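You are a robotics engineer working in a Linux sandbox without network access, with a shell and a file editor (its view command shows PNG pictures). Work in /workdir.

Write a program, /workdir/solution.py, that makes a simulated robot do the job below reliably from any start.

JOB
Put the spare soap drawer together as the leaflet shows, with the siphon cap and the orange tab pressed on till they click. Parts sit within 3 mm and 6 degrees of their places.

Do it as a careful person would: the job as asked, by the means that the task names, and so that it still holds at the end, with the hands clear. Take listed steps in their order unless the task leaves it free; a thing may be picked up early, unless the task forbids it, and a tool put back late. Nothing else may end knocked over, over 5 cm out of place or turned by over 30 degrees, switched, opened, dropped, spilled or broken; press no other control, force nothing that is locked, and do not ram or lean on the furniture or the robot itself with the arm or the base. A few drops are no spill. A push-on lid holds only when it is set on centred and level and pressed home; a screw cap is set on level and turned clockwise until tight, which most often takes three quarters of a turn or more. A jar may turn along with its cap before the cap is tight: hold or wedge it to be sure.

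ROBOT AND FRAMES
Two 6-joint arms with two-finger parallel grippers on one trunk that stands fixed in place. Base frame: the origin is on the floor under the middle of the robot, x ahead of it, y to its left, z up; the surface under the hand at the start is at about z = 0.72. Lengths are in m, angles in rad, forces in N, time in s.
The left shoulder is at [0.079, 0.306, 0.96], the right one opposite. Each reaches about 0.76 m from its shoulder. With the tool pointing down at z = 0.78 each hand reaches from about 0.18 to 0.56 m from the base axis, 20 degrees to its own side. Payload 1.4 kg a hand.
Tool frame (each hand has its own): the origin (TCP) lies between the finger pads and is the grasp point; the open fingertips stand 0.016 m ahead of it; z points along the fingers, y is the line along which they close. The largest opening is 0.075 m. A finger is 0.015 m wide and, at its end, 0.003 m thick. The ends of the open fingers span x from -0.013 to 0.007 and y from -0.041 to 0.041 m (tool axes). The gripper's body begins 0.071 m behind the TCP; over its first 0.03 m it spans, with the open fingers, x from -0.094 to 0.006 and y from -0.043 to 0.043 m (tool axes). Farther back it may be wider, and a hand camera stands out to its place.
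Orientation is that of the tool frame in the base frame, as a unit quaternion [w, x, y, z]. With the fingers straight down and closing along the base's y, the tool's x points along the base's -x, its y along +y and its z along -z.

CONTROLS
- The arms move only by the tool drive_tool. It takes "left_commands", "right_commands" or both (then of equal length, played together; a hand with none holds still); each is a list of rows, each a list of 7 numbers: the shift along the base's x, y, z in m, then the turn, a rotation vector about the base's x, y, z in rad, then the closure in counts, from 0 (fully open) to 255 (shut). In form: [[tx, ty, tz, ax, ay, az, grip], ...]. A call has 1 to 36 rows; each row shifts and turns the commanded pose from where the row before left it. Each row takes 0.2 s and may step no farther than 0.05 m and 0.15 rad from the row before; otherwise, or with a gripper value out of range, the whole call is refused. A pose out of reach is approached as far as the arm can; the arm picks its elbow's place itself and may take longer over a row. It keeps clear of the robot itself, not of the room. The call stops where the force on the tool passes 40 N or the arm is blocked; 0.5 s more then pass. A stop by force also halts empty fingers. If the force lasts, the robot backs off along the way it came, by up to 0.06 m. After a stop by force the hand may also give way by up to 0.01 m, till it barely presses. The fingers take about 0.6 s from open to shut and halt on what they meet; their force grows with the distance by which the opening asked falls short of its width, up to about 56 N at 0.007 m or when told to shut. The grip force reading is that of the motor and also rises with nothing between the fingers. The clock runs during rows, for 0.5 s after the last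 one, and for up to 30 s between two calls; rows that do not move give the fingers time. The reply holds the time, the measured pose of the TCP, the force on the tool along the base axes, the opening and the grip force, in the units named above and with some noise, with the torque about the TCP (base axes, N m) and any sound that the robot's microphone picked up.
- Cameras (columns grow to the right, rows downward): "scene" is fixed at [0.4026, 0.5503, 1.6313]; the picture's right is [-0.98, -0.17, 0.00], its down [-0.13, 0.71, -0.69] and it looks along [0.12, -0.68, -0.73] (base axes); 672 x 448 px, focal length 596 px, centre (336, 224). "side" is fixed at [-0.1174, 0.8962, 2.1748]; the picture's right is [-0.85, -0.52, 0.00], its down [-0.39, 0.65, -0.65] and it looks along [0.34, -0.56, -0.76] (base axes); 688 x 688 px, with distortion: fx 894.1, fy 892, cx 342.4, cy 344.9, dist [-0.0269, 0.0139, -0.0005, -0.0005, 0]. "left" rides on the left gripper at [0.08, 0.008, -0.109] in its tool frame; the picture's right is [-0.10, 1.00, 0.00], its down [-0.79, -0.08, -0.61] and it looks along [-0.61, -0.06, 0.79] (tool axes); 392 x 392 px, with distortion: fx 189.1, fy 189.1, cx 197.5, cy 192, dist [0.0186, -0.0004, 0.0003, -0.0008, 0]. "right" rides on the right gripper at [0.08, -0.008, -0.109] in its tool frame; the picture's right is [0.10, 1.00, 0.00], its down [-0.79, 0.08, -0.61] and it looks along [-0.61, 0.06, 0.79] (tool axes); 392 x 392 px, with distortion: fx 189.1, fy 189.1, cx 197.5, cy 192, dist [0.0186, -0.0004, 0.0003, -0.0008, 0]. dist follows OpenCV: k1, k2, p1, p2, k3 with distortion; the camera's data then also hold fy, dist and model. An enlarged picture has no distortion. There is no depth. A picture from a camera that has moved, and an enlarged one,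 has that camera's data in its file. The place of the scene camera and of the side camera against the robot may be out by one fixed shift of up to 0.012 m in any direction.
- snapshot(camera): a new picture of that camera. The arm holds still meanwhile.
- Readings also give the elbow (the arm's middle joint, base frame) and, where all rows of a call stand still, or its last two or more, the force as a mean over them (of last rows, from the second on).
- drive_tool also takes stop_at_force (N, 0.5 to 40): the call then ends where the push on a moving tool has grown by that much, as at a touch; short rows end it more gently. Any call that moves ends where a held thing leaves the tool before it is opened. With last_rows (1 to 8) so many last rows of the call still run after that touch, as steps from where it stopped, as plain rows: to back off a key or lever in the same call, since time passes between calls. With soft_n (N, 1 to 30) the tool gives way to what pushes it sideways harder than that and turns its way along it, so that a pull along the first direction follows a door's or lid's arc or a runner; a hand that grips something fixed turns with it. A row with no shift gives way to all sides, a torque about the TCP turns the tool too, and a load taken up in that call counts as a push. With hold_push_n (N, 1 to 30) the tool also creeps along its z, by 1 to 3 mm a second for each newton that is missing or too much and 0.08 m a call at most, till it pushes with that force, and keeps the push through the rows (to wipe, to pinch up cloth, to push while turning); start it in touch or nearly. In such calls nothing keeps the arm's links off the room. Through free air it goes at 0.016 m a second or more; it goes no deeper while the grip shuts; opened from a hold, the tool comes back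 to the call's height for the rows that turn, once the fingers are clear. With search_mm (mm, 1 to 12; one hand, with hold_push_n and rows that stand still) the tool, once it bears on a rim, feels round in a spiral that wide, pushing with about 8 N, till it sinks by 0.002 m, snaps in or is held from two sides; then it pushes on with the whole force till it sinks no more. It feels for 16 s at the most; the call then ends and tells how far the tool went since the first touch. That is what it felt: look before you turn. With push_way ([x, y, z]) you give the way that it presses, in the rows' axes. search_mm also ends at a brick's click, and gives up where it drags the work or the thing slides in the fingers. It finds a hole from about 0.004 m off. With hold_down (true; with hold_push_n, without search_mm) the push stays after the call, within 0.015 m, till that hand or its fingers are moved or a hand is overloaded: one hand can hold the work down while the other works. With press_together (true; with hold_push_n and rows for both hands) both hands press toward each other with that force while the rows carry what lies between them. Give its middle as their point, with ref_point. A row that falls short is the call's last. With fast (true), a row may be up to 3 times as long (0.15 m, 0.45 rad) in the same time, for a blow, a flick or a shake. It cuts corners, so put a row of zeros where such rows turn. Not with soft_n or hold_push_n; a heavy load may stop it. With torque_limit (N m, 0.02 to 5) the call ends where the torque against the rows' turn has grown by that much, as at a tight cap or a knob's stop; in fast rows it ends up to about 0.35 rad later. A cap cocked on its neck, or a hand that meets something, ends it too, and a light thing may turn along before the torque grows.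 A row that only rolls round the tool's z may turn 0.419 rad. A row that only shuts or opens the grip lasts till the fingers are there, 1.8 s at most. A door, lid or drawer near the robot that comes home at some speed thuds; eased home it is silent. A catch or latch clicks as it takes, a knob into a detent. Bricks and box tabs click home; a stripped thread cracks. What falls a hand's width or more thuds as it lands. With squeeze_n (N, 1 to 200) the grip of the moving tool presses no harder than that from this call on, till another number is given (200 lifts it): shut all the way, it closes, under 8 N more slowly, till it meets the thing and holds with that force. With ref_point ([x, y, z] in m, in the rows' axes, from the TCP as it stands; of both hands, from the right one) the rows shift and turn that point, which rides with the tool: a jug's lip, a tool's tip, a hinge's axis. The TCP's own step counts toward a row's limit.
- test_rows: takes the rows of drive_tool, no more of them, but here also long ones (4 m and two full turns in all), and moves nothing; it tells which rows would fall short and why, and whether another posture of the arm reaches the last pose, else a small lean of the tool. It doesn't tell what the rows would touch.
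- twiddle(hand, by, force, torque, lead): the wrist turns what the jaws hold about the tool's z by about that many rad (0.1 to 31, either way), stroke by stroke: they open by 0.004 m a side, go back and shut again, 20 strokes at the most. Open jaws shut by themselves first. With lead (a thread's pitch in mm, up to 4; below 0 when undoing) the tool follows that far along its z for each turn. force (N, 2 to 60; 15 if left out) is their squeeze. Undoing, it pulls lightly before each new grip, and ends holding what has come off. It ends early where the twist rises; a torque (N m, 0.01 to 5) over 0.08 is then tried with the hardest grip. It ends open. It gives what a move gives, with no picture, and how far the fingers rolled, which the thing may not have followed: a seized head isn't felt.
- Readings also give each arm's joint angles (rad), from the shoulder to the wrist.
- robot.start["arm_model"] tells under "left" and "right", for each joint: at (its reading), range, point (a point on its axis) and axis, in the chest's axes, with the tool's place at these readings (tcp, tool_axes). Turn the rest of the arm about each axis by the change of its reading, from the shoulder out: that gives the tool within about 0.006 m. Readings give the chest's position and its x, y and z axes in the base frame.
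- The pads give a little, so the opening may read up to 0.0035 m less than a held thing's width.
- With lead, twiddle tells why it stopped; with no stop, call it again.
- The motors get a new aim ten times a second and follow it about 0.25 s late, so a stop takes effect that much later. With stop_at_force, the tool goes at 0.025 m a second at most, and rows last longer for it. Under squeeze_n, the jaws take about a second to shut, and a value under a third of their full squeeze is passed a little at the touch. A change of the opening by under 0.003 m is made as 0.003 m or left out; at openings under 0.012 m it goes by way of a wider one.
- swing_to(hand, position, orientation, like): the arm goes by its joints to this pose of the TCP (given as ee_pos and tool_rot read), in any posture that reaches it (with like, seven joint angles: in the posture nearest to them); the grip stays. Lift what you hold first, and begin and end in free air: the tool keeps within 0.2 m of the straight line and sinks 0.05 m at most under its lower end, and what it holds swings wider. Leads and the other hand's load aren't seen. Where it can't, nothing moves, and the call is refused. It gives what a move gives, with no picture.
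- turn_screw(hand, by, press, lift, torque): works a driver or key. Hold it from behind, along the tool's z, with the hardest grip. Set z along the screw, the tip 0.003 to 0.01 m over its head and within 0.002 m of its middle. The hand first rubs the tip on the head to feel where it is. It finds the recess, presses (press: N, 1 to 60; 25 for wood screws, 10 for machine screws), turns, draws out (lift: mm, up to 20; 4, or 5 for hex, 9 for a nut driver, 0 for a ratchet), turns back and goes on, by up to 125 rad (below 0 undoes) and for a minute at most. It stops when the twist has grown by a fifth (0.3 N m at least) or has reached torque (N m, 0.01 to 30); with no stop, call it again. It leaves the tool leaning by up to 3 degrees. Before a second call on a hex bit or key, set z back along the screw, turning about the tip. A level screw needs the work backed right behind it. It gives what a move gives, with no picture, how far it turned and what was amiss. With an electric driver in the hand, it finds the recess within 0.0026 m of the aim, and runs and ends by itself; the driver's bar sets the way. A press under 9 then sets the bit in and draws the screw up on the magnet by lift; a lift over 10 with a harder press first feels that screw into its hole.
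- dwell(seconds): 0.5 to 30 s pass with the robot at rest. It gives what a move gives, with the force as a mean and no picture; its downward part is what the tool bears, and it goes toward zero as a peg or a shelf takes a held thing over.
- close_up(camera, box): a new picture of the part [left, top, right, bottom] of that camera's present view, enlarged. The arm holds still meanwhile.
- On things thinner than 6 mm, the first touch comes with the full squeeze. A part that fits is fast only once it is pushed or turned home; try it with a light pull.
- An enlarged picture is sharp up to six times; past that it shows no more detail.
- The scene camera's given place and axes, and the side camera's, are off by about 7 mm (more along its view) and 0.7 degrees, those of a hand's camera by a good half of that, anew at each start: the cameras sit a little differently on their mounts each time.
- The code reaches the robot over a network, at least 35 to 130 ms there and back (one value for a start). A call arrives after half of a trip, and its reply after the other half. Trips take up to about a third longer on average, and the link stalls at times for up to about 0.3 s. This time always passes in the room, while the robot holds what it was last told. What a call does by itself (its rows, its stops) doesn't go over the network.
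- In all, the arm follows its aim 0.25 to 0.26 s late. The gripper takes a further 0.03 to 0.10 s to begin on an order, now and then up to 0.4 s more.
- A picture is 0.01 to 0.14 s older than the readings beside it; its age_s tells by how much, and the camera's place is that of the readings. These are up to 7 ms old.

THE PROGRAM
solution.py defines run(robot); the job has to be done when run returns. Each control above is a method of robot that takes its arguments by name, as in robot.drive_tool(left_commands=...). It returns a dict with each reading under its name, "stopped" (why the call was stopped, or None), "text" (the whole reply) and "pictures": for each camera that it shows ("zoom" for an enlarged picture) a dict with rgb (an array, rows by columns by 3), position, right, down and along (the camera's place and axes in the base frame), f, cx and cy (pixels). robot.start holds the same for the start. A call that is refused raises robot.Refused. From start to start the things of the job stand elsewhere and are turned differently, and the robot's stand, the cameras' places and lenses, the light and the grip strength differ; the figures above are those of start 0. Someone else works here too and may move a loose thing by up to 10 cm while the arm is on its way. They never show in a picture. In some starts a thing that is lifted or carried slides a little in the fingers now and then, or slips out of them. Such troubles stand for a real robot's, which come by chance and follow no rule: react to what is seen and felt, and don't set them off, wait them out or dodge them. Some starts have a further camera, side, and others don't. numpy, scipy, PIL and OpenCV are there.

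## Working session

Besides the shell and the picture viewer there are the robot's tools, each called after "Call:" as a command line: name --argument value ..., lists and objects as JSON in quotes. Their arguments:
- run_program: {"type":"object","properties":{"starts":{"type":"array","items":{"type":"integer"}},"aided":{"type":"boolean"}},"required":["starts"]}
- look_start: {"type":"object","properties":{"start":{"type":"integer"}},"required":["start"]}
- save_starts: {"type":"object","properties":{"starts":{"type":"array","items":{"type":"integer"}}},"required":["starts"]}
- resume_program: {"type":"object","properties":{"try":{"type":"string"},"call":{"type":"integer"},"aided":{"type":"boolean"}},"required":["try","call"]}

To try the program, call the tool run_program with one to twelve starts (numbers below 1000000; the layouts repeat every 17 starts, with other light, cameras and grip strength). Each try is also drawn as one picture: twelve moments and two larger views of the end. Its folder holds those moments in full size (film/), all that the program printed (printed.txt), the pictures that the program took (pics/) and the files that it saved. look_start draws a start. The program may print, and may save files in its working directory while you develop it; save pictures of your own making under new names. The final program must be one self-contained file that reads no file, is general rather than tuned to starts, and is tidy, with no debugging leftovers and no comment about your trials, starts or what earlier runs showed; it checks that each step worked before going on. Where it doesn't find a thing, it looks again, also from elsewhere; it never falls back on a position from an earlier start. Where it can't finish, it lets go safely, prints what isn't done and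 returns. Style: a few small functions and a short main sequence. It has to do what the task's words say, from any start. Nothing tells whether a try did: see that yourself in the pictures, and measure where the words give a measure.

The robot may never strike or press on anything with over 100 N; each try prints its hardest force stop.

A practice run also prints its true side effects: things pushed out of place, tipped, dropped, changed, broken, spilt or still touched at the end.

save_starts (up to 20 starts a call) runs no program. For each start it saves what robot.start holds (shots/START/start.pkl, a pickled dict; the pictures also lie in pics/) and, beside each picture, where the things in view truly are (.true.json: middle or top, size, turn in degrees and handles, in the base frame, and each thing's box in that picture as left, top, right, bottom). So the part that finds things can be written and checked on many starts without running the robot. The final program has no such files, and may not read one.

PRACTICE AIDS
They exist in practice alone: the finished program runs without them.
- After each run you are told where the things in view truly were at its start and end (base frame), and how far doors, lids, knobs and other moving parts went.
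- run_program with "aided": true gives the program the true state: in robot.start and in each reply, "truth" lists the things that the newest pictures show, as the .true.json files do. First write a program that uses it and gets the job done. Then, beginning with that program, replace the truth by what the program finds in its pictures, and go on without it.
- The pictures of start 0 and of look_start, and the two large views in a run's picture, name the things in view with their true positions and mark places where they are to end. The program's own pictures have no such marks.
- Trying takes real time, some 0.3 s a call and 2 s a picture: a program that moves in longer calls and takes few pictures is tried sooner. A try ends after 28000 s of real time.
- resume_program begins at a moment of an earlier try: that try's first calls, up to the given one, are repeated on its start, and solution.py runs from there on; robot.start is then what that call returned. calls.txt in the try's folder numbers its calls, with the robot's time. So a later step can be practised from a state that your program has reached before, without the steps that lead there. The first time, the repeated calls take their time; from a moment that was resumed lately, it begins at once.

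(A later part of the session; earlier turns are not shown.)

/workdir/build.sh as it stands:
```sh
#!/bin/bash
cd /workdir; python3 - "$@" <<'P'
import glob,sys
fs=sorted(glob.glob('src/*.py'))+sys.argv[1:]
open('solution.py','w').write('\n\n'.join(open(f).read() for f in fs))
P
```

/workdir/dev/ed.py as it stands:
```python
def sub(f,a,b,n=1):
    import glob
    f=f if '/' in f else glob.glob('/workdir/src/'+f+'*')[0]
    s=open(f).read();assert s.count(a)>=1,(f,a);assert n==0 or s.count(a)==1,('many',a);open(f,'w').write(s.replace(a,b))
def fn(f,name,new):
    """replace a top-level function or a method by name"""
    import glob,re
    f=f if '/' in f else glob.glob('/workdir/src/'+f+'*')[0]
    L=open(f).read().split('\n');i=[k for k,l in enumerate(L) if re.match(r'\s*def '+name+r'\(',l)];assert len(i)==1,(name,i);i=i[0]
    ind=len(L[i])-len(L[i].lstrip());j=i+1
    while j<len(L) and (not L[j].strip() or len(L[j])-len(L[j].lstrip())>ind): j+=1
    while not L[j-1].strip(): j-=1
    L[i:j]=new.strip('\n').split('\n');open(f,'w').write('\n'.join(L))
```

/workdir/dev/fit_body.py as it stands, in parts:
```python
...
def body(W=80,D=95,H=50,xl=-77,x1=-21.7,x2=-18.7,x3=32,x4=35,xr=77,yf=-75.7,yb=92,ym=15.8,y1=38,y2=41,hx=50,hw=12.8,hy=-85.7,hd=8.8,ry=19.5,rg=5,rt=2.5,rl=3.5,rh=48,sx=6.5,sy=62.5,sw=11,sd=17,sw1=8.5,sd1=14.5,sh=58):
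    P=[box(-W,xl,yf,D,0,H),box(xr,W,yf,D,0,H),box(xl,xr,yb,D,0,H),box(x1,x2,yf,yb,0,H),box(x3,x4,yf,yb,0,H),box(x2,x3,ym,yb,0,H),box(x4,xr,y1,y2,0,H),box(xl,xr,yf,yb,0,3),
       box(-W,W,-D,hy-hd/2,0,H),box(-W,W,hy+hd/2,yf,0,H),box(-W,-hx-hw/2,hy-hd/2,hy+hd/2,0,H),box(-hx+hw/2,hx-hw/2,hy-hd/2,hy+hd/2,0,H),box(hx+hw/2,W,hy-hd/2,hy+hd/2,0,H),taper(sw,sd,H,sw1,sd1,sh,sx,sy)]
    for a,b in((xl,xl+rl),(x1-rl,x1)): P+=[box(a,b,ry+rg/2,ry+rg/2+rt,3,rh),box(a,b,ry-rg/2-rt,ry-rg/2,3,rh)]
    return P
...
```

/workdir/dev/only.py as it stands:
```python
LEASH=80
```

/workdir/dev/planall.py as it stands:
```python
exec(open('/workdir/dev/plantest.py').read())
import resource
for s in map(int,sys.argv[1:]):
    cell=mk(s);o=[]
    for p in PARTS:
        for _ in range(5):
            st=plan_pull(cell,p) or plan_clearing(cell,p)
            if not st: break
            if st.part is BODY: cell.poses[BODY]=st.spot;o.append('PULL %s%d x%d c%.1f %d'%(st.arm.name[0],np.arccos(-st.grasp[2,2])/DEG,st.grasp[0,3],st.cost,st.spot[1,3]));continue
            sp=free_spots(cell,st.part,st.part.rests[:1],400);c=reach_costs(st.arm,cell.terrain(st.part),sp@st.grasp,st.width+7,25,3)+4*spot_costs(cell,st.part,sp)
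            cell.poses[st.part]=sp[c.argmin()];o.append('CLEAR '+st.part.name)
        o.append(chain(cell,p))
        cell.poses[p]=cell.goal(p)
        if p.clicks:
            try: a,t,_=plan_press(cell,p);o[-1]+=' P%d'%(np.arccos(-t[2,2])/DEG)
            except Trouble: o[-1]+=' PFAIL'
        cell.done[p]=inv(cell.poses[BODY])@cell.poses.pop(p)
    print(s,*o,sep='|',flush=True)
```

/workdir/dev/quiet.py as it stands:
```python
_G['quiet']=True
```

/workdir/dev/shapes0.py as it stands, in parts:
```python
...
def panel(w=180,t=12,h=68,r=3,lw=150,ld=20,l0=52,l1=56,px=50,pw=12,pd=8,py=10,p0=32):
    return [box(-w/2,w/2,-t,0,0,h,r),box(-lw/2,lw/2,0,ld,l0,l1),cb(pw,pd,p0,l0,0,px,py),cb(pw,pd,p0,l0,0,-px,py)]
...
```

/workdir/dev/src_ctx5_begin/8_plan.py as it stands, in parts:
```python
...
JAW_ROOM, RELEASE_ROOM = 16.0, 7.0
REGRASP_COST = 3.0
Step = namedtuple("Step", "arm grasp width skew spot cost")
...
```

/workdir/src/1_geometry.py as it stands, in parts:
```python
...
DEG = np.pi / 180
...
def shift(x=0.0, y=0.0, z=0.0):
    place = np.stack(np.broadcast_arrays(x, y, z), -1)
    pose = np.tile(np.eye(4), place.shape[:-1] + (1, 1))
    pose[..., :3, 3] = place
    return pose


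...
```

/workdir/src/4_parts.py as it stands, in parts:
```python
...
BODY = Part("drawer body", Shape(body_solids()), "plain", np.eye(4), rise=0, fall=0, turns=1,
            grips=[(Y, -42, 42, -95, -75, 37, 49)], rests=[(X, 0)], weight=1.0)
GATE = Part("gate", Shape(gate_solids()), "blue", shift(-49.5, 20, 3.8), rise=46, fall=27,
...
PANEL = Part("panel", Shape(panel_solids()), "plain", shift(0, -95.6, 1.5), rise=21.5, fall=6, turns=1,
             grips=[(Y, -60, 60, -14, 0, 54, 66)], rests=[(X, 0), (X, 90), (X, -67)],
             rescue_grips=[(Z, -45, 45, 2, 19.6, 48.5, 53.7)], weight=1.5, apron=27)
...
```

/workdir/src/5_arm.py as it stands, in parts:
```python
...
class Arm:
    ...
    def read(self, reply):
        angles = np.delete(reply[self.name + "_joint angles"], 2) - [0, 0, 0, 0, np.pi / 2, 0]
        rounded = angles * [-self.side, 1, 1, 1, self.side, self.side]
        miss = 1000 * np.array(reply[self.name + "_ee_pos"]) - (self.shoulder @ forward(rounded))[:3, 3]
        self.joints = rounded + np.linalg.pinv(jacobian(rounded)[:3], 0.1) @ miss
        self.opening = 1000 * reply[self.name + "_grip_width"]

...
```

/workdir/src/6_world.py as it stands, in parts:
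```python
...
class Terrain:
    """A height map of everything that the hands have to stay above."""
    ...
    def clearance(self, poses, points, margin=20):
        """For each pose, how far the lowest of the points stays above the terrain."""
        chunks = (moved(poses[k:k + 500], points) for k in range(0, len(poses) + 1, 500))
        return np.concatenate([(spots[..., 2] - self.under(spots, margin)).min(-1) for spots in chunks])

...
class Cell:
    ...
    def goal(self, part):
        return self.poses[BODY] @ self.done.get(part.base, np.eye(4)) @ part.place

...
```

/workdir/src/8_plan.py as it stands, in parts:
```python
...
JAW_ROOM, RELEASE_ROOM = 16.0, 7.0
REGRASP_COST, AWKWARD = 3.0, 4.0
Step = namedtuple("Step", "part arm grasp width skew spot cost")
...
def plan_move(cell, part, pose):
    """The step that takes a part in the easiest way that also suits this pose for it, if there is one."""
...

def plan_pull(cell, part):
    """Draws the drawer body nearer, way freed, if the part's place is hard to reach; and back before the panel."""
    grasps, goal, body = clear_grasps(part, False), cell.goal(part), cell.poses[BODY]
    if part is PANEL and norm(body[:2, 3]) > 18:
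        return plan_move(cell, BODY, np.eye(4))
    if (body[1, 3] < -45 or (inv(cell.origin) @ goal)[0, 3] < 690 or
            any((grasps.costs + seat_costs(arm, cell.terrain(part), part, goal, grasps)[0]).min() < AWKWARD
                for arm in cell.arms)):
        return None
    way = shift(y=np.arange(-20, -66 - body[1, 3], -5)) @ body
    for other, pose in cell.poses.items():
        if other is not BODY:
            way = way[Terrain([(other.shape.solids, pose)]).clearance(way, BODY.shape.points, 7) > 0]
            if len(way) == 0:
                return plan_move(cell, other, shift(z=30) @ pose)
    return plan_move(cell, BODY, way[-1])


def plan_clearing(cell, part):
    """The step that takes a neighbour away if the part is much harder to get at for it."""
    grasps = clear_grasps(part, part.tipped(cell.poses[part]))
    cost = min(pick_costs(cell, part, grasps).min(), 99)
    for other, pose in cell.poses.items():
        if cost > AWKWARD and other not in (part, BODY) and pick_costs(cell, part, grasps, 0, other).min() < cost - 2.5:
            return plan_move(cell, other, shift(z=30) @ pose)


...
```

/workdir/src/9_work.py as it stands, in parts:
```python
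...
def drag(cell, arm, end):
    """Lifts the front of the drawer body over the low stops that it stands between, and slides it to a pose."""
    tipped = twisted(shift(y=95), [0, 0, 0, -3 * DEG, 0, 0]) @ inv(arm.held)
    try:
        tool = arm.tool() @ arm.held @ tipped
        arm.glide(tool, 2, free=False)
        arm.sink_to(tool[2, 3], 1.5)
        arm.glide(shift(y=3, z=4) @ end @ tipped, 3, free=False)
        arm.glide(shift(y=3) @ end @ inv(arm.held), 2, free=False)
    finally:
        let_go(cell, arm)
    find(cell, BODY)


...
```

```bash
cd /workdir && python3 - <<'E'
exec(open('dev/ed.py').read())
sub('4','''grips=[(Y, -42, 42, -95, -75, 37, 49)], rests=[(X, 0)], weight=1.0)''','''grips=[(X, x, x + 3, -68, -35, 34, 49) for x in (-80, -21.75, 77)], rests=[(X, 0)], weight=1.0)''')
sub('8','.min() < AWKWARD\n','.min() < 2.5\n');sub('8','REGRASP_COST, AWKWARD = 3.0, 4.0','REGRASP_COST = 3.0');sub('8','cost > AWKWARD','cost > 4')
sub('8','body[1, 3] < -45','body[1, 3] < -52');sub('8','np.arange(-20, -66 - body[1, 3], -5)','np.arange(-20, -73 - body[1, 3], -5)')
sub('9','-3 * DEG, 0, 0]','-4 * DEG, 0, 0]')
E
export OMP_NUM_THREADS=1; (python3 dev/planall.py 1 13 7 & python3 dev/planall.py 5 14 8; wait); : > dev/only.py; ./build.sh dev/debug.py dev/quiet.py dev/only.py
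```

```text
1|gat:l59 c2.4 f0|PULL l39 x-20 c2.5 -25|CLEAR cup|PULL l39 x-20 c2.0 -55|sie:l27>r53 c3.5 f24|cup:r44 c2.6 f9|cap:r23 c4.1 f9 12s P26|gri:r39 c1.8 f0|tab:r54 c6.3 f3 P44|PULL l36 x-78 c6.0 0|pan:l51 c3.1 f0
5|gat:l65 c3.0 f0|PULL r41 x-20 c2.0 -20|CLEAR sieve|PULL r36 x-20 c1.9 -70|sie:l26>r50 c2.5 f0|cup:l56 c2.6 f9|cap:r54S>r35 c4.7 f9 22s P17|gri:r27 c1.6 f0|tab:r35>r48 c2.7 f3 P36|PULL r36 x78 c6.0 0|pan:l51 c3.1 f0
13|gat:r48 c4.7 f0|sie:r48 c2.5 f0|cup:l59 c2.6 f9|cap:r48 c6.5 f18 9s P20|gri:r30 c1.7 f0|tab:r50 c2.8 f3 P34|pan:l72 c3.9 f0
14|gat:r50 c2.2 f0|sie:r50 c2.5 f0|cup:r30 c2.2 f9|cap:r23>r23 c4.4 f18 14s P20|gri:r30 c1.7 f0|tab:r48 c2.6 f3 P36|pan:l2>r48 c3.0 f0
7|gat:l36 c2.0 f3|PULL l23 x-20 c1.9 -25|sie:l54 c3.3 f24|cup:r41 c2.4 f9|cap:l39 c5.4 f6 11s P15|gri:l27 c1.6 f0|tab:r54 c6.7 f0 P28|PULL l21 x-78 c5.9 0|pan:l11 c6.1 f0
8|gat:r50 c2.2 f0|sie:l36>r48 c2.5 f0|cup:r0>r30 c2.2 f9|cap:r0>r23 c4.2 f18 22s P17|gri:r27 c1.6 f0|tab:r48 c2.7 f3 P32|pan:l48>r17 c2.6 f0
```

```bash
cd /workdir && python3 - <<'E'
exec(open('dev/ed.py').read())
fn('8','plan_pull','''
def plan_pull(cell, part):
    """Frees the drawer body's way and draws it nearer if the part's place is too far; and back before the panel."""
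    body = cell.poses[BODY]
    if part is PANEL and norm(body[:2, 3]) > 18:
        return plan_move(cell, BODY, np.eye(4))
    if body[1, 3] < -50 or min(norm((cell.goal(part) - arm.base)[:2, 3]) for arm in cell.arms) < FAR:
        return None
    way = shift(y=np.arange(-20, -73 - body[1, 3], -5)) @ body
    for other, pose in cell.poses.items():
        if other is not BODY:
            way = way[Terrain([(other.shape.solids, pose)]).clearance(way, BODY.shape.points, 7) > 0]
            if len(way) == 0:
                return plan_move(cell, other, shift(z=30) @ pose)
    return plan_move(cell, BODY, way[-1])
''')
sub('8','REGRASP_COST = 3.0','REGRASP_COST, FAR = 3.0, 700')
E
./build.sh dev/debug.py dev/quiet.py dev/only.py; python3 dev/planall.py 5
```

```text
5|gat:l65 c3.0 f0|PULL r41 x-20 c2.0 -20|CLEAR sieve|PULL r36 x-20 c1.9 -70|sie:l26>r50 c2.5 f0|cup:l56 c2.6 f9|cap:r54S>r35 c4.7 f9 23s P17|gri:r27 c1.6 f0|tab:r35>r48 c2.7 f3 P36|PULL r36 x78 c6.0 0|pan:l51 c3.1 f0
```

Call:
run_program --starts '[1,5,11,9,0,7]' --aided true

```text
start 1: the program ran to its end; ended at 7 s after 3 calls; force stops 0; side effects: none; picture: runs/022_start1/film.png
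truly, at the start (base frame, m): liquid gate middle [0.495, 0.229, 0.759], turned 5.0 degrees; powder sieve middle [0.592, 0.152, 0.76], turned -20.0 degrees; softener cup middle [0.523, -0.101, 0.757], turned -70.0 degrees; softener grid middle [0.544, -0.372, 0.74], turned -125.0 degrees; drawer front panel middle [0.479, 0.118, 0.763], turned -69.0 degrees; siphon cap middle [0.446, -0.013, 0.733], turned 133.0 degrees; release tab middle [0.508, -0.282, 0.736], turned -140.0 degrees; door middle [-0.107, -0.692, 0.999], turned to 0.0 degrees (shut 0.0, open 100.0)
truly, at the end (base frame, m): liquid gate middle [0.495, 0.229, 0.759], turned 5.0 degrees; powder sieve middle [0.592, 0.152, 0.76], turned -20.0 degrees; softener cup middle [0.523, -0.101, 0.757], turned -70.0 degrees; softener grid middle [0.544, -0.372, 0.74], turned -125.0 degrees; drawer front panel middle [0.479, 0.118, 0.763], turned -69.0 degrees; siphon cap middle [0.446, -0.013, 0.733], turned 133.0 degrees; release tab middle [0.508, -0.282, 0.736], turned -140.0 degrees
truly, parts that move: door turns from 0 (shut) to 100 (open) degrees: 0 at the start, 0 to 0 on the way, 0 at the end

start 5: the program ran to its end; ended at 7 s after 3 calls; force stops 0; side effects: none; picture: runs/022_start5/film.png
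truly, at the start (base frame, m): liquid gate middle [0.459, 0.148, 0.759], turned 13.0 degrees; powder sieve middle [0.506, 0.03, 0.76], turned -54.0 degrees; softener cup middle [0.454, -0.052, 0.757], turned -169.0 degrees; softener grid middle [0.541, -0.409, 0.74], turned 154.0 degrees; drawer front panel middle [0.541, 0.238, 0.763], turned -77.0 degrees; siphon cap middle [0.744, -0.268, 0.737], turned 51.0 degrees; release tab middle [0.617, -0.16, 0.736], turned 64.0 degrees
truly, at the end (base frame, m): liquid gate middle [0.459, 0.148, 0.759], turned 13.0 degrees; powder sieve middle [0.506, 0.03, 0.76], turned -54.0 degrees; softener cup middle [0.454, -0.052, 0.757], turned -169.0 degrees; softener grid middle [0.541, -0.409, 0.74], turned 154.0 degrees; drawer front panel middle [0.541, 0.238, 0.763], turned -77.0 degrees; siphon cap middle [0.744, -0.268, 0.737], turned 51.0 degrees; release tab middle [0.617, -0.16, 0.736], turned 64.0 degrees

start 11: the program ran to its end; ended at 7 s after 3 calls; force stops 0; side effects: none; picture: runs/022_start11/film.png
truly, at the start (base frame, m): liquid gate middle [0.506, 0.093, 0.759], turned -13.0 degrees; powder sieve middle [0.704, 0.108, 0.76], turned 55.0 degrees; softener cup middle [0.507, -0.324, 0.757], turned -96.0 degrees; softener grid middle [0.416, -0.424, 0.74], turned -68.0 degrees; drawer front panel middle [0.64, 0.099, 0.763], turned -104.0 degrees; siphon cap middle [0.454, -0.121, 0.737], turned -128.0 degrees; release tab middle [0.531, -0.443, 0.736], turned -124.0 degrees
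truly, at the end (base frame, m): liquid gate middle [0.506, 0.093, 0.759], turned -13.0 degrees; powder sieve middle [0.704, 0.108, 0.76], turned 55.0 degrees; softener cup middle [0.507, -0.324, 0.757], turned -96.0 degrees; softener grid middle [0.416, -0.424, 0.74], turned -68.0 degrees; drawer front panel middle [0.64, 0.099, 0.763], turned -104.0 degrees; siphon cap middle [0.454, -0.121, 0.737], turned -128.0 degrees; release tab middle [0.531, -0.443, 0.736], turned -124.0 degrees

start 9: the program ran to its end; ended at 8 s after 3 calls; force stops 0; side effects: none; picture: runs/022_start9/film.png
truly, at the start (base frame, m): liquid gate middle [0.415, 0.258, 0.759], turned -3.0 degrees; powder sieve middle [0.448, 0.173, 0.76], turned -42.0 degrees; softener cup middle [0.551, -0.233, 0.757], turned 119.0 degrees; softener grid middle [0.431, -0.285, 0.74], turned 100.0 degrees; drawer front panel middle [0.542, 0.272, 0.763], turned 69.0 degrees; siphon cap middle [0.537, 0.137, 0.737], turned -109.0 degrees; release tab middle [0.399, -0.014, 0.736], turned 179.0 degrees; soap drawer board middle [0.512, 0.032, 0.732], turned -93.0 degrees; soap drawer body middle [0.572, 0.029, 0.758], turned -93.0 degrees
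truly, at the end (base frame, m): liquid gate middle [0.415, 0.258, 0.759], turned -3.0 degrees; powder sieve middle [0.448, 0.173, 0.76], turned -42.0 degrees; softener cup middle [0.551, -0.233, 0.757], turned 119.0 degrees; softener grid middle [0.431, -0.285, 0.74], turned 100.0 degrees; drawer front panel middle [0.542, 0.272, 0.763], turned 69.0 degrees; siphon cap middle [0.537, 0.137, 0.737], turned -109.0 degrees; release tab middle [0.399, -0.014, 0.736], turned 179.0 degrees

start 0: the program ran to its end; ended at 7 s after 3 calls; force stops 0; side effects: none; picture: runs/022_start0/film.png
truly, at the start (base frame, m): liquid gate middle [0.496, 0.041, 0.759], turned -13.0 degrees; powder sieve middle [0.622, 0.008, 0.76], turned -51.0 degrees; softener cup middle [0.536, -0.501, 0.757], turned -158.0 degrees; softener grid middle [0.398, -0.499, 0.74], turned 130.0 degrees; drawer front panel middle [0.671, 0.129, 0.763], turned 162.0 degrees; siphon cap middle [0.548, -0.398, 0.737], turned 24.0 degrees; release tab middle [0.505, -0.331, 0.736], turned -41.0 degrees; soap drawer board middle [0.555, -0.198, 0.732], turned -103.0 degrees; soap drawer body middle [0.614, -0.211, 0.758], turned -103.0 degrees
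truly, at the end (base frame, m): liquid gate middle [0.496, 0.041, 0.759], turned -13.0 degrees; powder sieve middle [0.622, 0.008, 0.76], turned -51.0 degrees; softener cup middle [0.536, -0.501, 0.757], turned -158.0 degrees; softener grid middle [0.398, -0.499, 0.74], turned 130.0 degrees; drawer front panel middle [0.671, 0.129, 0.763], turned 162.0 degrees; siphon cap middle [0.548, -0.398, 0.737], turned 24.0 degrees; release tab middle [0.505, -0.331, 0.736], turned -41.0 degrees; soap drawer board middle [0.555, -0.198, 0.732], turned -103.0 degrees

start 7: the program ran to its end; ended at 7 s after 3 calls; force stops 0; side effects: none; picture: runs/022_start7/film.png
truly, at the start (base frame, m): liquid gate middle [0.413, 0.263, 0.759], turned 9.0 degrees; powder sieve middle [0.452, 0.143, 0.76], turned 84.0 degrees; softener cup middle [0.522, -0.299, 0.757], turned -148.0 degrees; softener grid middle [0.438, -0.06, 0.74], turned -142.0 degrees; drawer front panel middle [0.584, 0.273, 0.763], turned -106.0 degrees; siphon cap middle [0.466, 0.034, 0.737], turned -160.0 degrees; release tab middle [0.593, -0.191, 0.736], turned 52.0 degrees; soap drawer board middle [0.557, 0.064, 0.732], turned -81.0 degrees; soap drawer body middle [0.617, 0.074, 0.758], turned -81.0 degrees
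truly, at the end (base frame, m): liquid gate middle [0.413, 0.263, 0.759], turned 9.0 degrees; powder sieve middle [0.452, 0.143, 0.76], turned 84.0 degrees; softener cup middle [0.522, -0.299, 0.757], turned -148.0 degrees; softener grid middle [0.438, -0.06, 0.74], turned -142.0 degrees; drawer front panel middle [0.584, 0.273, 0.763], turned -106.0 degrees; siphon cap middle [0.466, 0.034, 0.737], turned -160.0 degrees; release tab middle [0.593, -0.191, 0.736], turned 52.0 degrees
```

```bash
cd /workdir; ls runs | tail -8; tail -20 runs/022_start1/printed.txt; wc -l src/*.py
```

```text
021_start7
021_start9
022_start0
022_start1
022_start11
022_start5
022_start7
022_start9
   70 src/1_geometry.py
  158 src/2_shapes.py
  237 src/3_vision.py
   84 src/4_parts.py
  289 src/5_arm.py
  230 src/6_world.py
  150 src/7_find.py
  198 src/8_plan.py
  327 src/9_work.py
 1743 total
```

```bash
cd /workdir; cat src/5_arm.py src/6_world.py
```

```text
# ---------------------------------------------------------------- arms

LOW = np.array([-2.5, -1.5, 0.42, -1.535, -1.535, -2.059])
HIGH = np.array([2.5, 2.0, 3.0, 1.535, 1.535, 2.059])
UPPER_ARM, FOREARM, ELBOW_KINK = 264.0, np.hypot(245, 60), np.arctan2(60, 245)
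WRIST_TO_TOOL = shift(-44, 0, -166.3) @ np.diag([-1.0, 1, -1, 1])

LINKS = [Shape([block(76, 84, -50, 305)]), Shape([box(-40, 285, -44, 44, 10, 100)]),
         Shape([box(-38, 98, -38, 38, -112, 20)]),
         Shape([box(-97, 7, -44, 44, -101, -55), block(70, 70, -166, -101, x=-44), box(0, 70, -11, 11, -126, -112)]),
         Shape([block(24, 24, -24, -2)])]
HAND_SPINE = [(0, 0, 0), (80, 0, -110), (-44, 0, -166), (-44, 0, -240)]


def link_poses(joints):
    """Upper arm, forearm, wrist and tool in the frame of the shoulder's upright axis."""
    q = np.moveaxis(joints, -1, 0)
    upper = turn(Z, q[0]) @ shift(20) @ turn(Y, q[1])
    fore = upper @ shift(z=UPPER_ARM) @ turn(Y, q[2] - np.pi / 2)
    wrist = fore @ shift(245, 0, 60) @ turn(Y, q[3] - np.pi / 2)
    return upper, fore, wrist, wrist @ shift(z=-74) @ turn(X, q[4]) @ turn(Z, q[5]) @ WRIST_TO_TOOL


def forward(joints):
    return link_poses(joints)[3]


def inverse(poses):
    """Joint angles for tool poses in the shoulder frame; out of reach, the arm comes out straight."""
    wrist = poses @ inv(WRIST_TO_TOOL)
    x, y, z = np.moveaxis(wrist[..., :3, 3], -1, 0)
    swing = np.arctan2(y, x)
    cos, sin = np.cos(swing)[..., None], np.sin(swing)[..., None]
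    ahead = cos * wrist[..., 0, :] + sin * wrist[..., 1, :]
    left = cos * wrist[..., 1, :] - sin * wrist[..., 0, :]
    pitch = np.arctan2(ahead[..., 2], wrist[..., 2, 2])
    out, up = np.hypot(x, y) - 20 + 74 * np.sin(pitch), z + 74 * np.cos(pitch)
    bend = np.arccos(((out ** 2 + up ** 2 - UPPER_ARM ** 2 - FOREARM ** 2)
                      / (2 * UPPER_ARM * FOREARM)).clip(-1, 1))
    lean = np.arctan2(out, up) - np.arctan2(FOREARM * np.sin(bend), UPPER_ARM + FOREARM * np.cos(bend))
    elbow = bend + ELBOW_KINK
    return np.stack([swing, lean, elbow, (pitch - lean - elbow) % (2 * np.pi) - np.pi,
                     np.arcsin((-left[..., 2]).clip(-1, 1)), np.arctan2(left[..., 0], left[..., 1])], -1)


def jacobian(joints):
    return gap(forward(joints), forward(joints + 1e-4 * np.eye(6))).T / 1e-4


def camera_mount(side):
    return frame((80, 8 * side, -110), (-0.0967 * side, 0.9953, 0), (-0.7867, -0.0764 * side, -0.6126),
                 (-0.6097, -0.0598 * side, 0.7904))


@lru_cache(64)
def hand_hull(opening, side):
    """Points on the outside of the hand in the tool frame; all but the fingers have a margin."""
    points = []
    for z in (15.2, 9, 2, -5, -12, -21, -30, -40, -48, -55, -68):
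        x0, x1, inner, outer = (np.interp(z, FINGER[:, 0], column) for column in FINGER.T[1:])
        points += [(x, way * (opening / 2 + y), z) for x in np.linspace(x0, x1, 2 + int((x1 - x0) / 16))
                   for y in (inner + 1, outer) for way in (-1, 1)]
    points += [(x, y, z) for x in (-99, -45, 11) for y in np.linspace(-47, 47, 9) for z in (-65, -84)]
    points += [(-44 + 34 * np.cos(a), 34 * np.sin(a), z) for a in np.arange(8) * np.pi / 4 for z in (-120, -190)]
    points += [(x + 5, 0.1 * side * x + y, -107) for x in range(0, 80, 10) for y in (-6, 6)]
    cube = np.array([(x, y, z) for x in (-13, 0, 13) for y in (-13, 13) for z in (-25, -12, 1)])
    return np.vstack([points, moved(camera_mount(side), cube)])


def eased(start, end, pace=0.1):
    """Steps from start to end that begin and finish gently and are at most `pace` long."""
    count = int(1.5 * np.abs(end - start).max() / pace) + 2
    return start + np.multiply.outer((1 - np.cos(np.arange(1, count + 1) * np.pi / count)) / 2, end - start)


SHOULDER = np.eye(6)[1]
PARKED = np.array([0.0, -0.5, 2.15, 1.25, 0.0, 0.0])
STIFFNESS = 1000 * np.array([80, 80, 80, 10, 10, 10])
LEADS = DEG * np.array([[0.45, 0.7, 0.7, 0.45, 0.65, 0.55], [-0.45, -0.8, -0.6, -0.75, -0.65, -0.6]])
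STRETCHED_LEADS = DEG * np.outer([0.35, -1.7], SHOULDER)
SAME_WAY_GAIN, OTHER_WAY_GAIN = np.array([[0.45, 0.33, 0.33, 0.33, 0.2, 0.2], [0.1, 0.12, 0.12, 0.12, 0.05, 0.05]])
PLANAR = np.array([0, 1, 1, 1, 0, 0], bool)
RUN_UP = DEG * np.array([0.8, 2.0, 1.2, -1.5, 1.5, 1.5])
SCATTER = DEG * np.array([0.04, 0, 0, 0, 0.1, 0.1])
SIDEWAYS_SETS = np.array([(a, 0, 0, 0, b, c) for a, b, c in np.ndindex(2, 2, 2)], bool)
WIGGLE, WIGGLE_RATES = DEG * np.array([0.7, 0, 0, 1.4, 1.3, 1.8]), np.array([0.45, 0, 0, 0.7, 0.45, 0.9])
MODEL_SPREAD = np.r_[15, 15, 8, 0.01, 0.01, 0.03, [0.04] * 6, 3, 3, 3]


class Arm:
    """One arm: its calibrated kinematics and a servo that makes up for the joints' friction."""

    def __init__(self, robot, name):
        self.robot, self.name, self.side = robot, name, 1 if name == "left" else -1
        self.shoulder = shift(60, 300 * self.side, 960)
        self.mount = camera_mount(self.side)
        self.leads, self.closure, self.clicks, self.sightings = LEADS, 0, 0, []
        self.part = self.held = self.width = None
        self.read(robot.start)
        self.aim = self.joints
        self.stand_at(np.eye(4))

    def stand_at(self, origin):
        self.base = self.nominal_base = origin @ self.shoulder
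        self.offsets, self.flange = np.zeros(6), np.eye(4)

    def tool(self, joints=None):
        return self.base @ forward((self.joints if joints is None else joints) + self.offsets) @ self.flange

    def camera(self):
        return self.tool() @ self.mount

    def links(self):
        poses = [*(self.base @ np.array(link_poses(self.joints + self.offsets)[:3])), self.tool()]
        return [*zip(LINKS, [*poses, self.camera()]), (fingers(round(self.opening)), self.tool())]

    def hull(self):
        """Points on the outside of the hand and of what it holds, in the tool frame."""
        load = [moved(self.held, self.part.shape.points[::4])] if self.part else []
        return np.vstack([hand_hull(round(self.opening), self.side)] + load)

    def solve(self, poses):
        return inverse(inv(self.base) @ poses @ inv(self.flange)) - self.offsets

    def leeway(self, poses):
        """How far each joint would stay from its limits."""
        joints = self.solve(poses)
        return np.minimum(joints - LOW + self.offsets.clip(None, 0), HIGH - joints - self.offsets.clip(0))

    def room(self, poses):
        return self.leeway(poses).min(-1)

    def strain(self, poses, least=0.06):
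        """A cost that grows towards the joints' limits; infinite just before them and near the robot itself."""
        leeway = self.leeway(poses)
        hand = moved(self.shoulder @ inv(self.base) @ poses, HAND_SPINE)[..., :2]
        apart = (norm(hand[..., None, :] - [(0, 0), (200, -300 * self.side)], axis=-1) > [230, 215]).all((-1, -2))
        able = (leeway.min(-1) > least) & apart & (hand[..., 0].min(-1) > 150)
        return np.where(able, 8 * ((0.45 - leeway).clip(0) ** 2).sum(-1), np.inf)

    def slopes(self, joints, held=np.eye(4)):
        """How a frame that rides with the tool moves with each joint."""
        return gap(self.tool(joints) @ held, self.tool(joints + 1e-4 * np.eye(6)) @ held).T / 1e-4

    def learn(self, tool):
        """Refits the kinematics to all poses in which the tool was seen, exactly for this last one."""
        self.sightings.append((self.joints, tool))
        joints, tools = map(np.array, zip(*self.sightings))
        alike = np.exp(-(norm(joints[:, None] - joints, axis=2) / 0.15) ** 2).sum(1, keepdims=True)

        def misses(model):
            model = model * MODEL_SPREAD
            self.base, self.offsets = nudged(self.nominal_base, model[:6]), model[6:12]
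            self.flange = shift(*model[12:])
            errors = gap(self.tool(joints), tools) / np.repeat([1.5, 0.005], 3) / np.sqrt(alike)
            return np.r_[errors.ravel(), model / MODEL_SPREAD]
        misses(least_squares(misses, np.zeros(15), loss="soft_l1", f_scale=2).x)
        self.flange = self.flange @ inv(self.tool()) @ tool

    def read(self, reply):
        angles = np.delete(reply[self.name + "_joint angles"], 2) - [0, 0, 0, 0, np.pi / 2, 0]
        rounded = angles * [-self.side, 1, 1, 1, self.side, self.side]
        miss = 1000 * np.array(reply[self.name + "_ee_pos"]) - (self.shoulder @ forward(rounded))[:3, 3]
        self.joints = rounded + np.linalg.pinv(jacobian(rounded)[:3], 0.1) @ miss
        self.opening = 1000 * reply[self.name + "_grip_width"]

    def friction(self, joints):
        """How far the middle of each joint's dead band lies off the joint, and that band's half width."""
        forth, back = self.leads + STRETCHED_LEADS * (norm(link_poses(joints)[2][:2, 3]) / 500) ** 2
        return (forth + back) / 2, (forth - back).clip(0.3 * DEG) / 2

    def rest_aim(self):
        return self.joints + self.friction(self.joints)[0]

    def drive(self, rows, **options):
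        reply = self.robot.drive_tool(**{self.name + "_commands": [[*row, self.closure] for row in rows]}, **options)
        self.read(reply)
        self.clicks += "click" in reply["text"] or "snap" in reply["text"]
        return reply

    def play(self, aims, **options):
        """Leads the motors' aim through these joint angles."""
        poses, rows = forward(np.vstack([self.aim, aims])), []
        for step in gap(poses[:-1], poses[1:]):
            count = int(max(norm(step[:3]) / 49, norm(step[3:]) / 0.149)) + 1
            rows += [(step * np.repeat([0.001, 1], 3) / count).tolist()] * count
        for first in range(0, len(rows), 36):
            reply = self.drive(rows[first:first + 36], **options)
            if self.part and self.opening < self.width / 2 - 1:
                self.aim, self.part = self.joints, None
                raise Trouble("the part slipped out of the fingers")
            if reply["stopped"]:
                self.aim = self.joints
                raise Trouble(f"the {self.name} arm was stopped: {reply['stopped']}")
            if "would meet" in reply["text"]:
                self.drive([[0.015, 0.015 * self.side, 0.03, 0, 0, 0]])
                self.aim = self.rest_aim()
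                raise Trouble(f"the {self.name} arm came too near the robot itself")
        self.aim = self.rest_aim() if "out of reach" in reply["text"] else aims[-1]

    def follow(self, *stretches, free=True):
        """Leads each joint by its dead band and relaxes at the end; learns from moves in free air."""
        path = np.vstack([self.joints, *stretches])
        moving = np.ptp(path, axis=0) > 0.05 * DEG
        ways = np.sign(np.diff(path, axis=0))
        for k in range(1, len(ways)):
            ways[k] = np.where(ways[k] == 0, ways[k - 1], ways[k])
        sag, band = self.friction(path[-1])
        aims = path[1:] + ways * band
        self.play(np.where(moving, sag + [*aims, aims[-1], aims[-1], path[-1]], self.aim))
        short = (path[-1] - self.joints) * moving * free
        if abs(short).max() > 4 * DEG:
            self.aim = self.rest_aim()
        else:
            gains = np.where([ways[-1] > 0, ways[-1] < 0], SAME_WAY_GAIN, OTHER_WAY_GAIN)
            self.leads = (self.leads + gains * short.clip(-1.5 * DEG, 1.5 * DEG)).clip(-3 * DEG, 3 * DEG)

    def go(self, joints, pace=0.1):
        self.follow(eased(self.joints, joints, pace))

    def glide(self, pose, pace=8.0, free=True, chosen=True):
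        """Moves the tool along a straight line, as far as the chosen joints allow."""
        start = self.tool()
        twists = eased(np.zeros(6), gap(start, pose) * np.repeat([1, 200], 3), pace) / np.repeat([1, 200], 3)
        path = self.solve(np.array([nudged(start, twist) for twist in twists]))
        self.follow(np.where(chosen, path.clip(LOW + 0.02, HIGH - 0.02), self.joints), free=free)

    def grip(self, opening, force=200):
        self.closure = int(round(255 * (1 - min(opening, 75) / 75)))
        self.play([self.aim] * 4, squeeze_n=force)

    def raised(self, joints, height):
        """The joints with the shoulder alone leant back till the tool is so much higher."""
        return joints + SHOULDER * height / self.slopes(joints)[2, 1]

    def run_in(self, target, chosen):
        """Brings the chosen joints to the target, always from the same side and at the same pace."""
        end, run = np.where(chosen, target, self.joints), RUN_UP * chosen
        self.follow(eased(self.joints, end - run), eased(end - run, end, 0.012))

    def steer(self, target, slopes, tolerance):
        """Trims the joints that act sideways till they would put the held frame right."""
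        for _ in range(10):
            miss = slopes @ ((target - self.joints) * ~PLANAR)
            steps = np.array([np.linalg.pinv(slopes * chosen) @ miss for chosen in SIDEWAYS_SETS])
            left = norm(miss - steps @ slopes.T, axis=1)
            best = np.argmin(left ** 2 + SIDEWAYS_SETS @ (SCATTER * norm(slopes, axis=0)) ** 2)
            if left[0] < tolerance or best == 0:
                break
            self.run_in(self.joints + steps[best], SIDEWAYS_SETS[best])

    def drop_miss(self, target, slopes):
        """How far off the held frame would land if the shoulder alone brought it down."""
        miss = slopes @ (target - self.joints)
        return norm(miss - slopes[:, 1] * miss[2] / slopes[2, 1])

    def line_up(self, target, slopes, height, tolerance):
        """Comes down to `height` above the target until the shoulder alone would land well on it."""
        for attempt in range(10):
            allowed = tolerance * (1 + attempt / 6)
            if norm(slopes @ ((target - self.joints) * ~PLANAR)) > 0.8 * allowed:
                self.sink_to(self.tool(target)[2, 3] + height + 15, 8)
                self.steer(target, slopes, 0.6 * allowed)
            self.run_in(self.raised(target, height), PLANAR)
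            if self.drop_miss(target, slopes) < allowed:
                break

    def sink_to(self, height, tolerance):
        """Brings the tool to a height by the shoulder alone, leaning a little on whatever is in the way."""
        lead = 0
        for _ in range(3):
            short = height - self.tool()[2, 3]
            if abs(short) > tolerance:
                lead = lead if lead * short > 0 else 0
                self.follow(eased(self.joints, self.raised(self.joints, short + lead), 0.008), free=short > 0)
                lead += 0.6 * np.clip(height - self.tool()[2, 3], -4, 4)

    def bearing(self, force, held):
        """The aim at which the arm presses `held` down with this force where it stands."""
        sag, band = self.friction(self.joints)
        leads = -force * self.slopes(self.joints, held)[2] / STIFFNESS
        return self.joints + sag + leads + band * np.tanh(leads / band)

    def bear(self, force, held, wiggle=0.0):
        """Presses `held` down where it stands, wiggling if asked, and relaxes."""
        aim = self.bearing(force, held)
        rocking = wiggle * WIGGLE * np.sin(np.outer(np.arange(28 if wiggle else 4), WIGGLE_RATES))
        self.play([*eased(self.aim, aim, 0.05), *(aim + rocking), aim, aim])
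        self.play(eased(self.aim, self.rest_aim(), 0.08))
# ---------------------------------------------------------------- the work place

TABLE, BOARD = box(-700, 700, -265, 400, -150, -9), block(840, 340, -9, 0, y=-60)
WALL = box(550, 700, -750, 400, 0, 900)
LEAFLET = [box(-330, 330, 135 + 10 * step, 400, 0, 34 * (step + 1)) for step in range(8)]
ANY_LOOSE_PART = box(-460, 500, -270, 135, 0, 68)
TRUNK = [box(-300, 150, -450, 450, 0, 860), box(-300, 90, -110, 110, 0, 1600)]


class Terrain:
    """A height map of everything that the hands have to stay above."""

    CORNER, CELLS = np.array([-700, -750]), (1100, 1400)

    def __init__(self, groups):
        self.heights, self.grown = np.full(self.CELLS, -150, np.float32), {}
        for solids, pose in groups:
            for solid in solids:
                self.raise_to(moved(pose, solid.corners))

    def raise_to(self, corners):
        cells = np.round(corners[:, :2] - self.CORNER).astype(np.int32)
        low, high = cells.min(0).clip(0), cells.max(0).clip(0) + 1
        patch = self.heights[low[1]:high[1], low[0]:high[0]]
        if patch.size:
            mask = cv2.fillConvexPoly(np.zeros(patch.shape, np.uint8), cv2.convexHull(cells - low), 1) > 0
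            patch[mask] = np.maximum(patch[mask], corners[:, 2].max())

    def under(self, points, margin):
        """The greatest height within a margin round each point."""
        if margin not in self.grown:
            form = cv2.getStructuringElement(cv2.MORPH_ELLIPSE if margin < 9 else cv2.MORPH_RECT, (2 * margin + 1,) * 2)
            self.grown[margin] = cv2.dilate(self.heights, form)
        cells = (points[..., :2] - self.CORNER + 0.5).astype(int).clip(0, np.array(self.CELLS[::-1]) - 1)
        return self.grown[margin][cells[..., 1], cells[..., 0]]

    def clearance(self, poses, points, margin=20):
        """For each pose, how far the lowest of the points stays above the terrain."""
        chunks = (moved(poses[k:k + 500], points) for k in range(0, len(poses) + 1, 500))
        return np.concatenate([(spots[..., 2] - self.under(spots, margin)).min(-1) for spots in chunks])

    def tightness(self, poses, points, slack):
        """A cost for how near the points come to the terrain, from above and from the side."""
        room = self.clearance(poses, points, 0)
        costs = np.where(room > 1.2 - slack, 3 / room.clip(1.2, 8) ** 1.5, np.inf)
        near = np.flatnonzero(costs < np.inf)
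        for margin, cost in ((7, 0.5), (3, 2), (2, 2), (1, 2)):
            near = near[self.clearance(poses[near], points, margin) < -slack]
            costs[near] += cost
        return costs


class Cell:
    """The robot with its cameras, the poses of loose things, and those of fitted parts on the drawer body."""

    def __init__(self, robot):
        self.robot, self.rng = robot, np.random.default_rng(0)
        self.arms = [Arm(robot, name) for name in ("left", "right")]
        self.cameras = {name: reported_pose(picture) for name, picture in robot.start["pictures"].items()
                        if name in ("scene", "side")}
        self.origin, self.poses = np.eye(4), {}
        self.done, self.known_heading = {}, set()

    def things(self, *without):
        fitted = {part: self.poses[BODY] @ pose for part, pose in self.done.items() if BODY in self.poses}
        parts = [(part.shape, pose) for part, pose in {**self.poses, **fitted}.items() if part not in without]
        return [(FIXTURES, np.eye(4))] + parts

    def terrain(self, *without, extra=()):
        things = [(shape.solids, pose) for shape, pose in self.things(*without)]
        room = [TABLE, BOARD, WALL, *LEAFLET, *extra]
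        return Terrain([(room, np.eye(4)), (TRUNK, self.origin)] + things)

    def airspace(self):
        """A terrain for long moves, which holds wherever the loose parts may be."""
        return self.terrain(extra=[ANY_LOOSE_PART])

    def goal(self, part):
        return self.poses[BODY] @ self.done.get(part.base, np.eye(4)) @ part.place

    def clicks(self):
        return sum(arm.clicks for arm in self.arms)

    def camera_pose(self, camera):
        return self.cameras[camera] if camera in self.cameras else self.arms[camera == "right"].camera()

    def view(self, camera, picture):
        loads = [(arm.part.shape, arm.tool() @ arm.held) for arm in self.arms if arm.part]
        links = [link for arm in self.arms for link in arm.links()]
        return View(picture, self.camera_pose(camera), self.things() + loads + links)

    def shoot(self, camera, focus=None):
        """A new picture, enlarged round the points in `focus` if there are any."""
        if focus is None:
            reply = self.robot.snapshot(camera=camera)
        else:
            whole = View(self.robot.start["pictures"][camera], self.camera_pose(camera))
            pixels = whole.project(focus).clip(0, whole.size)
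            half = whole.size / 2 * (np.ptp(pixels, axis=0) / whole.size).max().clip(1 / 6, 1)
            middle = ((pixels.min(0) + pixels.max(0)) / 2).clip(half, whole.size - half)
            corners = np.r_[middle - half, middle + half].round().astype(int).tolist()
            reply = self.robot.close_up(camera=camera, box=corners)
        for arm in self.arms:
            arm.read(reply)
        return reply["pictures"][camera if focus is None else "zoom"]

    def look(self, camera, focus=None):
        return self.view(camera, self.shoot(camera, focus))

    def sees(self, camera, shape, pose):
        """The share of the shape that nothing known hides from the camera."""
        return share_seen(self.view(camera, self.robot.start["pictures"][camera]), shape, pose)

    def travel(self, arm, pose):
        """Parks the other arm; takes the tool straight up and over everything, to above the pose."""
        self.park(self.arms[arm.side > 0])
        self.cross(arm, pose)

    def park(self, arm):
        if abs(arm.joints - PARKED).max() > 0.15:
            self.cross(arm, arm.tool(PARKED))

    def cross(self, arm, pose):
        terrain, hull = self.airspace(), arm.hull()
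        start = lifted(arm, terrain, hull, arm.tool())
        if start[2, 3] > arm.tool()[2, 3] + 5:
            arm.glide(start, 12)
        path = eased(arm.joints, arm.solve(lifted(arm, terrain, hull, pose)).clip(LOW, HIGH))
        leans = np.arange(0, 0.6, 0.03)
        room = terrain.clearance(arm.tool(path[:, None] - np.outer(leans, SHOULDER)).reshape(-1, 4, 4), hull)
        needed = leans[room.reshape(len(path), -1).clip(None, 25).argmax(1)]
        arch = (needed - 0.03 * abs(np.subtract.outer(*[np.arange(len(path))] * 2))).max(1)
        high = path - np.outer(arch, SHOULDER)
        arm.follow(eased(arm.joints, high[0]), high, eased(high[-1], path[-1], 0.04))


def lifted(arm, terrain, hull, tool):
    """The pose raised till the hull is above the terrain, as far as the arm can do that."""
    steps = shift(z=np.arange(0, 130, 5.0)) @ tool
    steps = steps[:1 + np.cumprod(arm.room(steps[1:]) > 0.02).sum()]
    return steps[terrain.clearance(steps, hull).clip(None, 10).argmax()]


def share_seen(view, shape, pose):
    return view.clear(moved(pose, shape.outline(moved(inv(pose), view.pose[:3, 3]), 3)[0]), shape).mean()


def surround(shape, pose, margin):
    """Corners of a box round the shape, with a margin."""
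    low, high = shape.corners.min(0) - margin, shape.corners.max(0) + margin
    return moved(pose, box(*np.c_[low, high].ravel()).corners)


# ---------------------------------------------------------------- getting one's bearings

FREE = (20, 20, 20, 0.1, 0.1, 0.3)


def find_body(cell):
    """Makes the drawer body the world frame and ties the fixed cameras to it."""
    found = None
    for camera in cell.cameras:
        view = View(cell.shoot(camera), cell.cameras[camera])
        spots = [found] if found is not None else [shift(x, y, BOARD_TOP) @ turn(Z, -90 * DEG)
                                                   for x in (520, 680) for y in (-240, -80, 80, 240)]
        guesses = [spot @ turn(Z, angle) for spot in spots for angle in np.arange(-32, 33, 4) * DEG]
        rough = search(BODY.shape, guesses, [view], 100, FREE)
        close = View(cell.shoot(camera, surround(BODY.shape, rough.pose, 15)), cell.cameras[camera])
        seen = refine(BODY.shape, rough.pose, [close], FREE)
        if seen.score > 0.55:
            found = seen.pose if found is None else found
        cell.cameras[camera] = inv(seen.pose) @ cell.cameras[camera] if seen.score > 0.55 else None
    if found is None:
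        raise Trouble("the drawer body is not to be seen")
    cell.cameras = {camera: pose for camera, pose in cell.cameras.items() if pose is not None}
    cell.origin = inv(shift(*found[:2, 3], BOARD_TOP) @ turn(Z, np.arctan2(found[1, 0], found[0, 0])))
    cell.poses[BODY] = np.eye(4)
    for arm in cell.arms:
        arm.stand_at(cell.origin)


def viewpoints(cell, arm, point, distances):
    """Tool poses from which the hand camera has the point in its free upper half, sight lines and costs."""
    heading, lean, roll, distance = cell.rng.uniform(
        [-np.pi, 0, -np.pi, distances[0]], [np.pi, 62 * DEG, np.pi, distances[1]], (12000, 4)).T
    sights = shift(*point) @ turn(Z, heading) @ turn(X, np.pi - lean) @ turn(Z, roll) @ shift(z=-distance)
    tools = sights @ turn(X, -22 * DEG) @ inv(arm.mount)
    costs = arm.strain(tools)
    good = np.flatnonzero(costs < 0.6)
    good = good[cell.airspace().clearance(tools[good], arm.hull()) > 35]
    return tools[good], sights[good, :3, 2], costs[good]


def calibrate_mount(cell, arm):
    """Finds how the camera sits on the hand from where its fingers show."""
    shape = fingers(round(arm.opening))
    view = View(cell.shoot(arm.name, surround(shape, arm.tool() @ shift(z=10), -5)), arm.mount)
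    guesses = along_sight(view, shape, np.eye(4), range(-18, 19, 2))
    seen = search(shape, guesses, [view], 12, (8, 8, 8, 0.01, 0.01, 0.01), tries=8)
    if seen.score > 0.66:
        arm.mount = inv(seen.pose) @ arm.mount
    return seen.score > 0.66


def take_bearings(cell, arm):
    """Corrects the arm's kinematics by how the drawer body lies in a picture from its hand."""
    pose = cell.poses[BODY]
    view = cell.look(arm.name, surround(BODY.shape, pose, 25 if arm.sightings else 50))
    guesses = along_sight(view, BODY.shape, pose, range(-30, 31, 10), range(-8, 9, 2))
    seen = search(BODY.shape, guesses, [view], 70, FREE, way="round", tries=5)
    if seen.score > 0.7 and seen.count > 300:
        arm.learn(pose @ inv(seen.pose) @ arm.tool())


def calibrate(cell, arm):
    """Looks at the drawer body from postures as unlike as possible."""
    visited, mounted = [np.array([0, 0, 3, 0, 0, 0])], False
    for _ in range(12):
        tools, sights, costs = viewpoints(cell, arm, BODY.shape.middle, (280, 400))
        joints = arm.solve(tools)
        novelty = norm((joints[:, None] - visited) * [3, 2, 1.5, 1.5, 1.5, 0.7], axis=2).min(1)
        best = np.argmin(costs + 3 * sights[:, 2] - novelty * (1 if arm.sightings else 0.2))
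        visited.append(joints[best])
        cell.travel(arm, tools[best])
        mounted = mounted or calibrate_mount(cell, arm)
        if mounted:
            take_bearings(cell, arm)
        if len(arm.sightings) >= 5:
            return
    raise Trouble(f"the {arm.name} hand's camera does not make out the drawer body")
```

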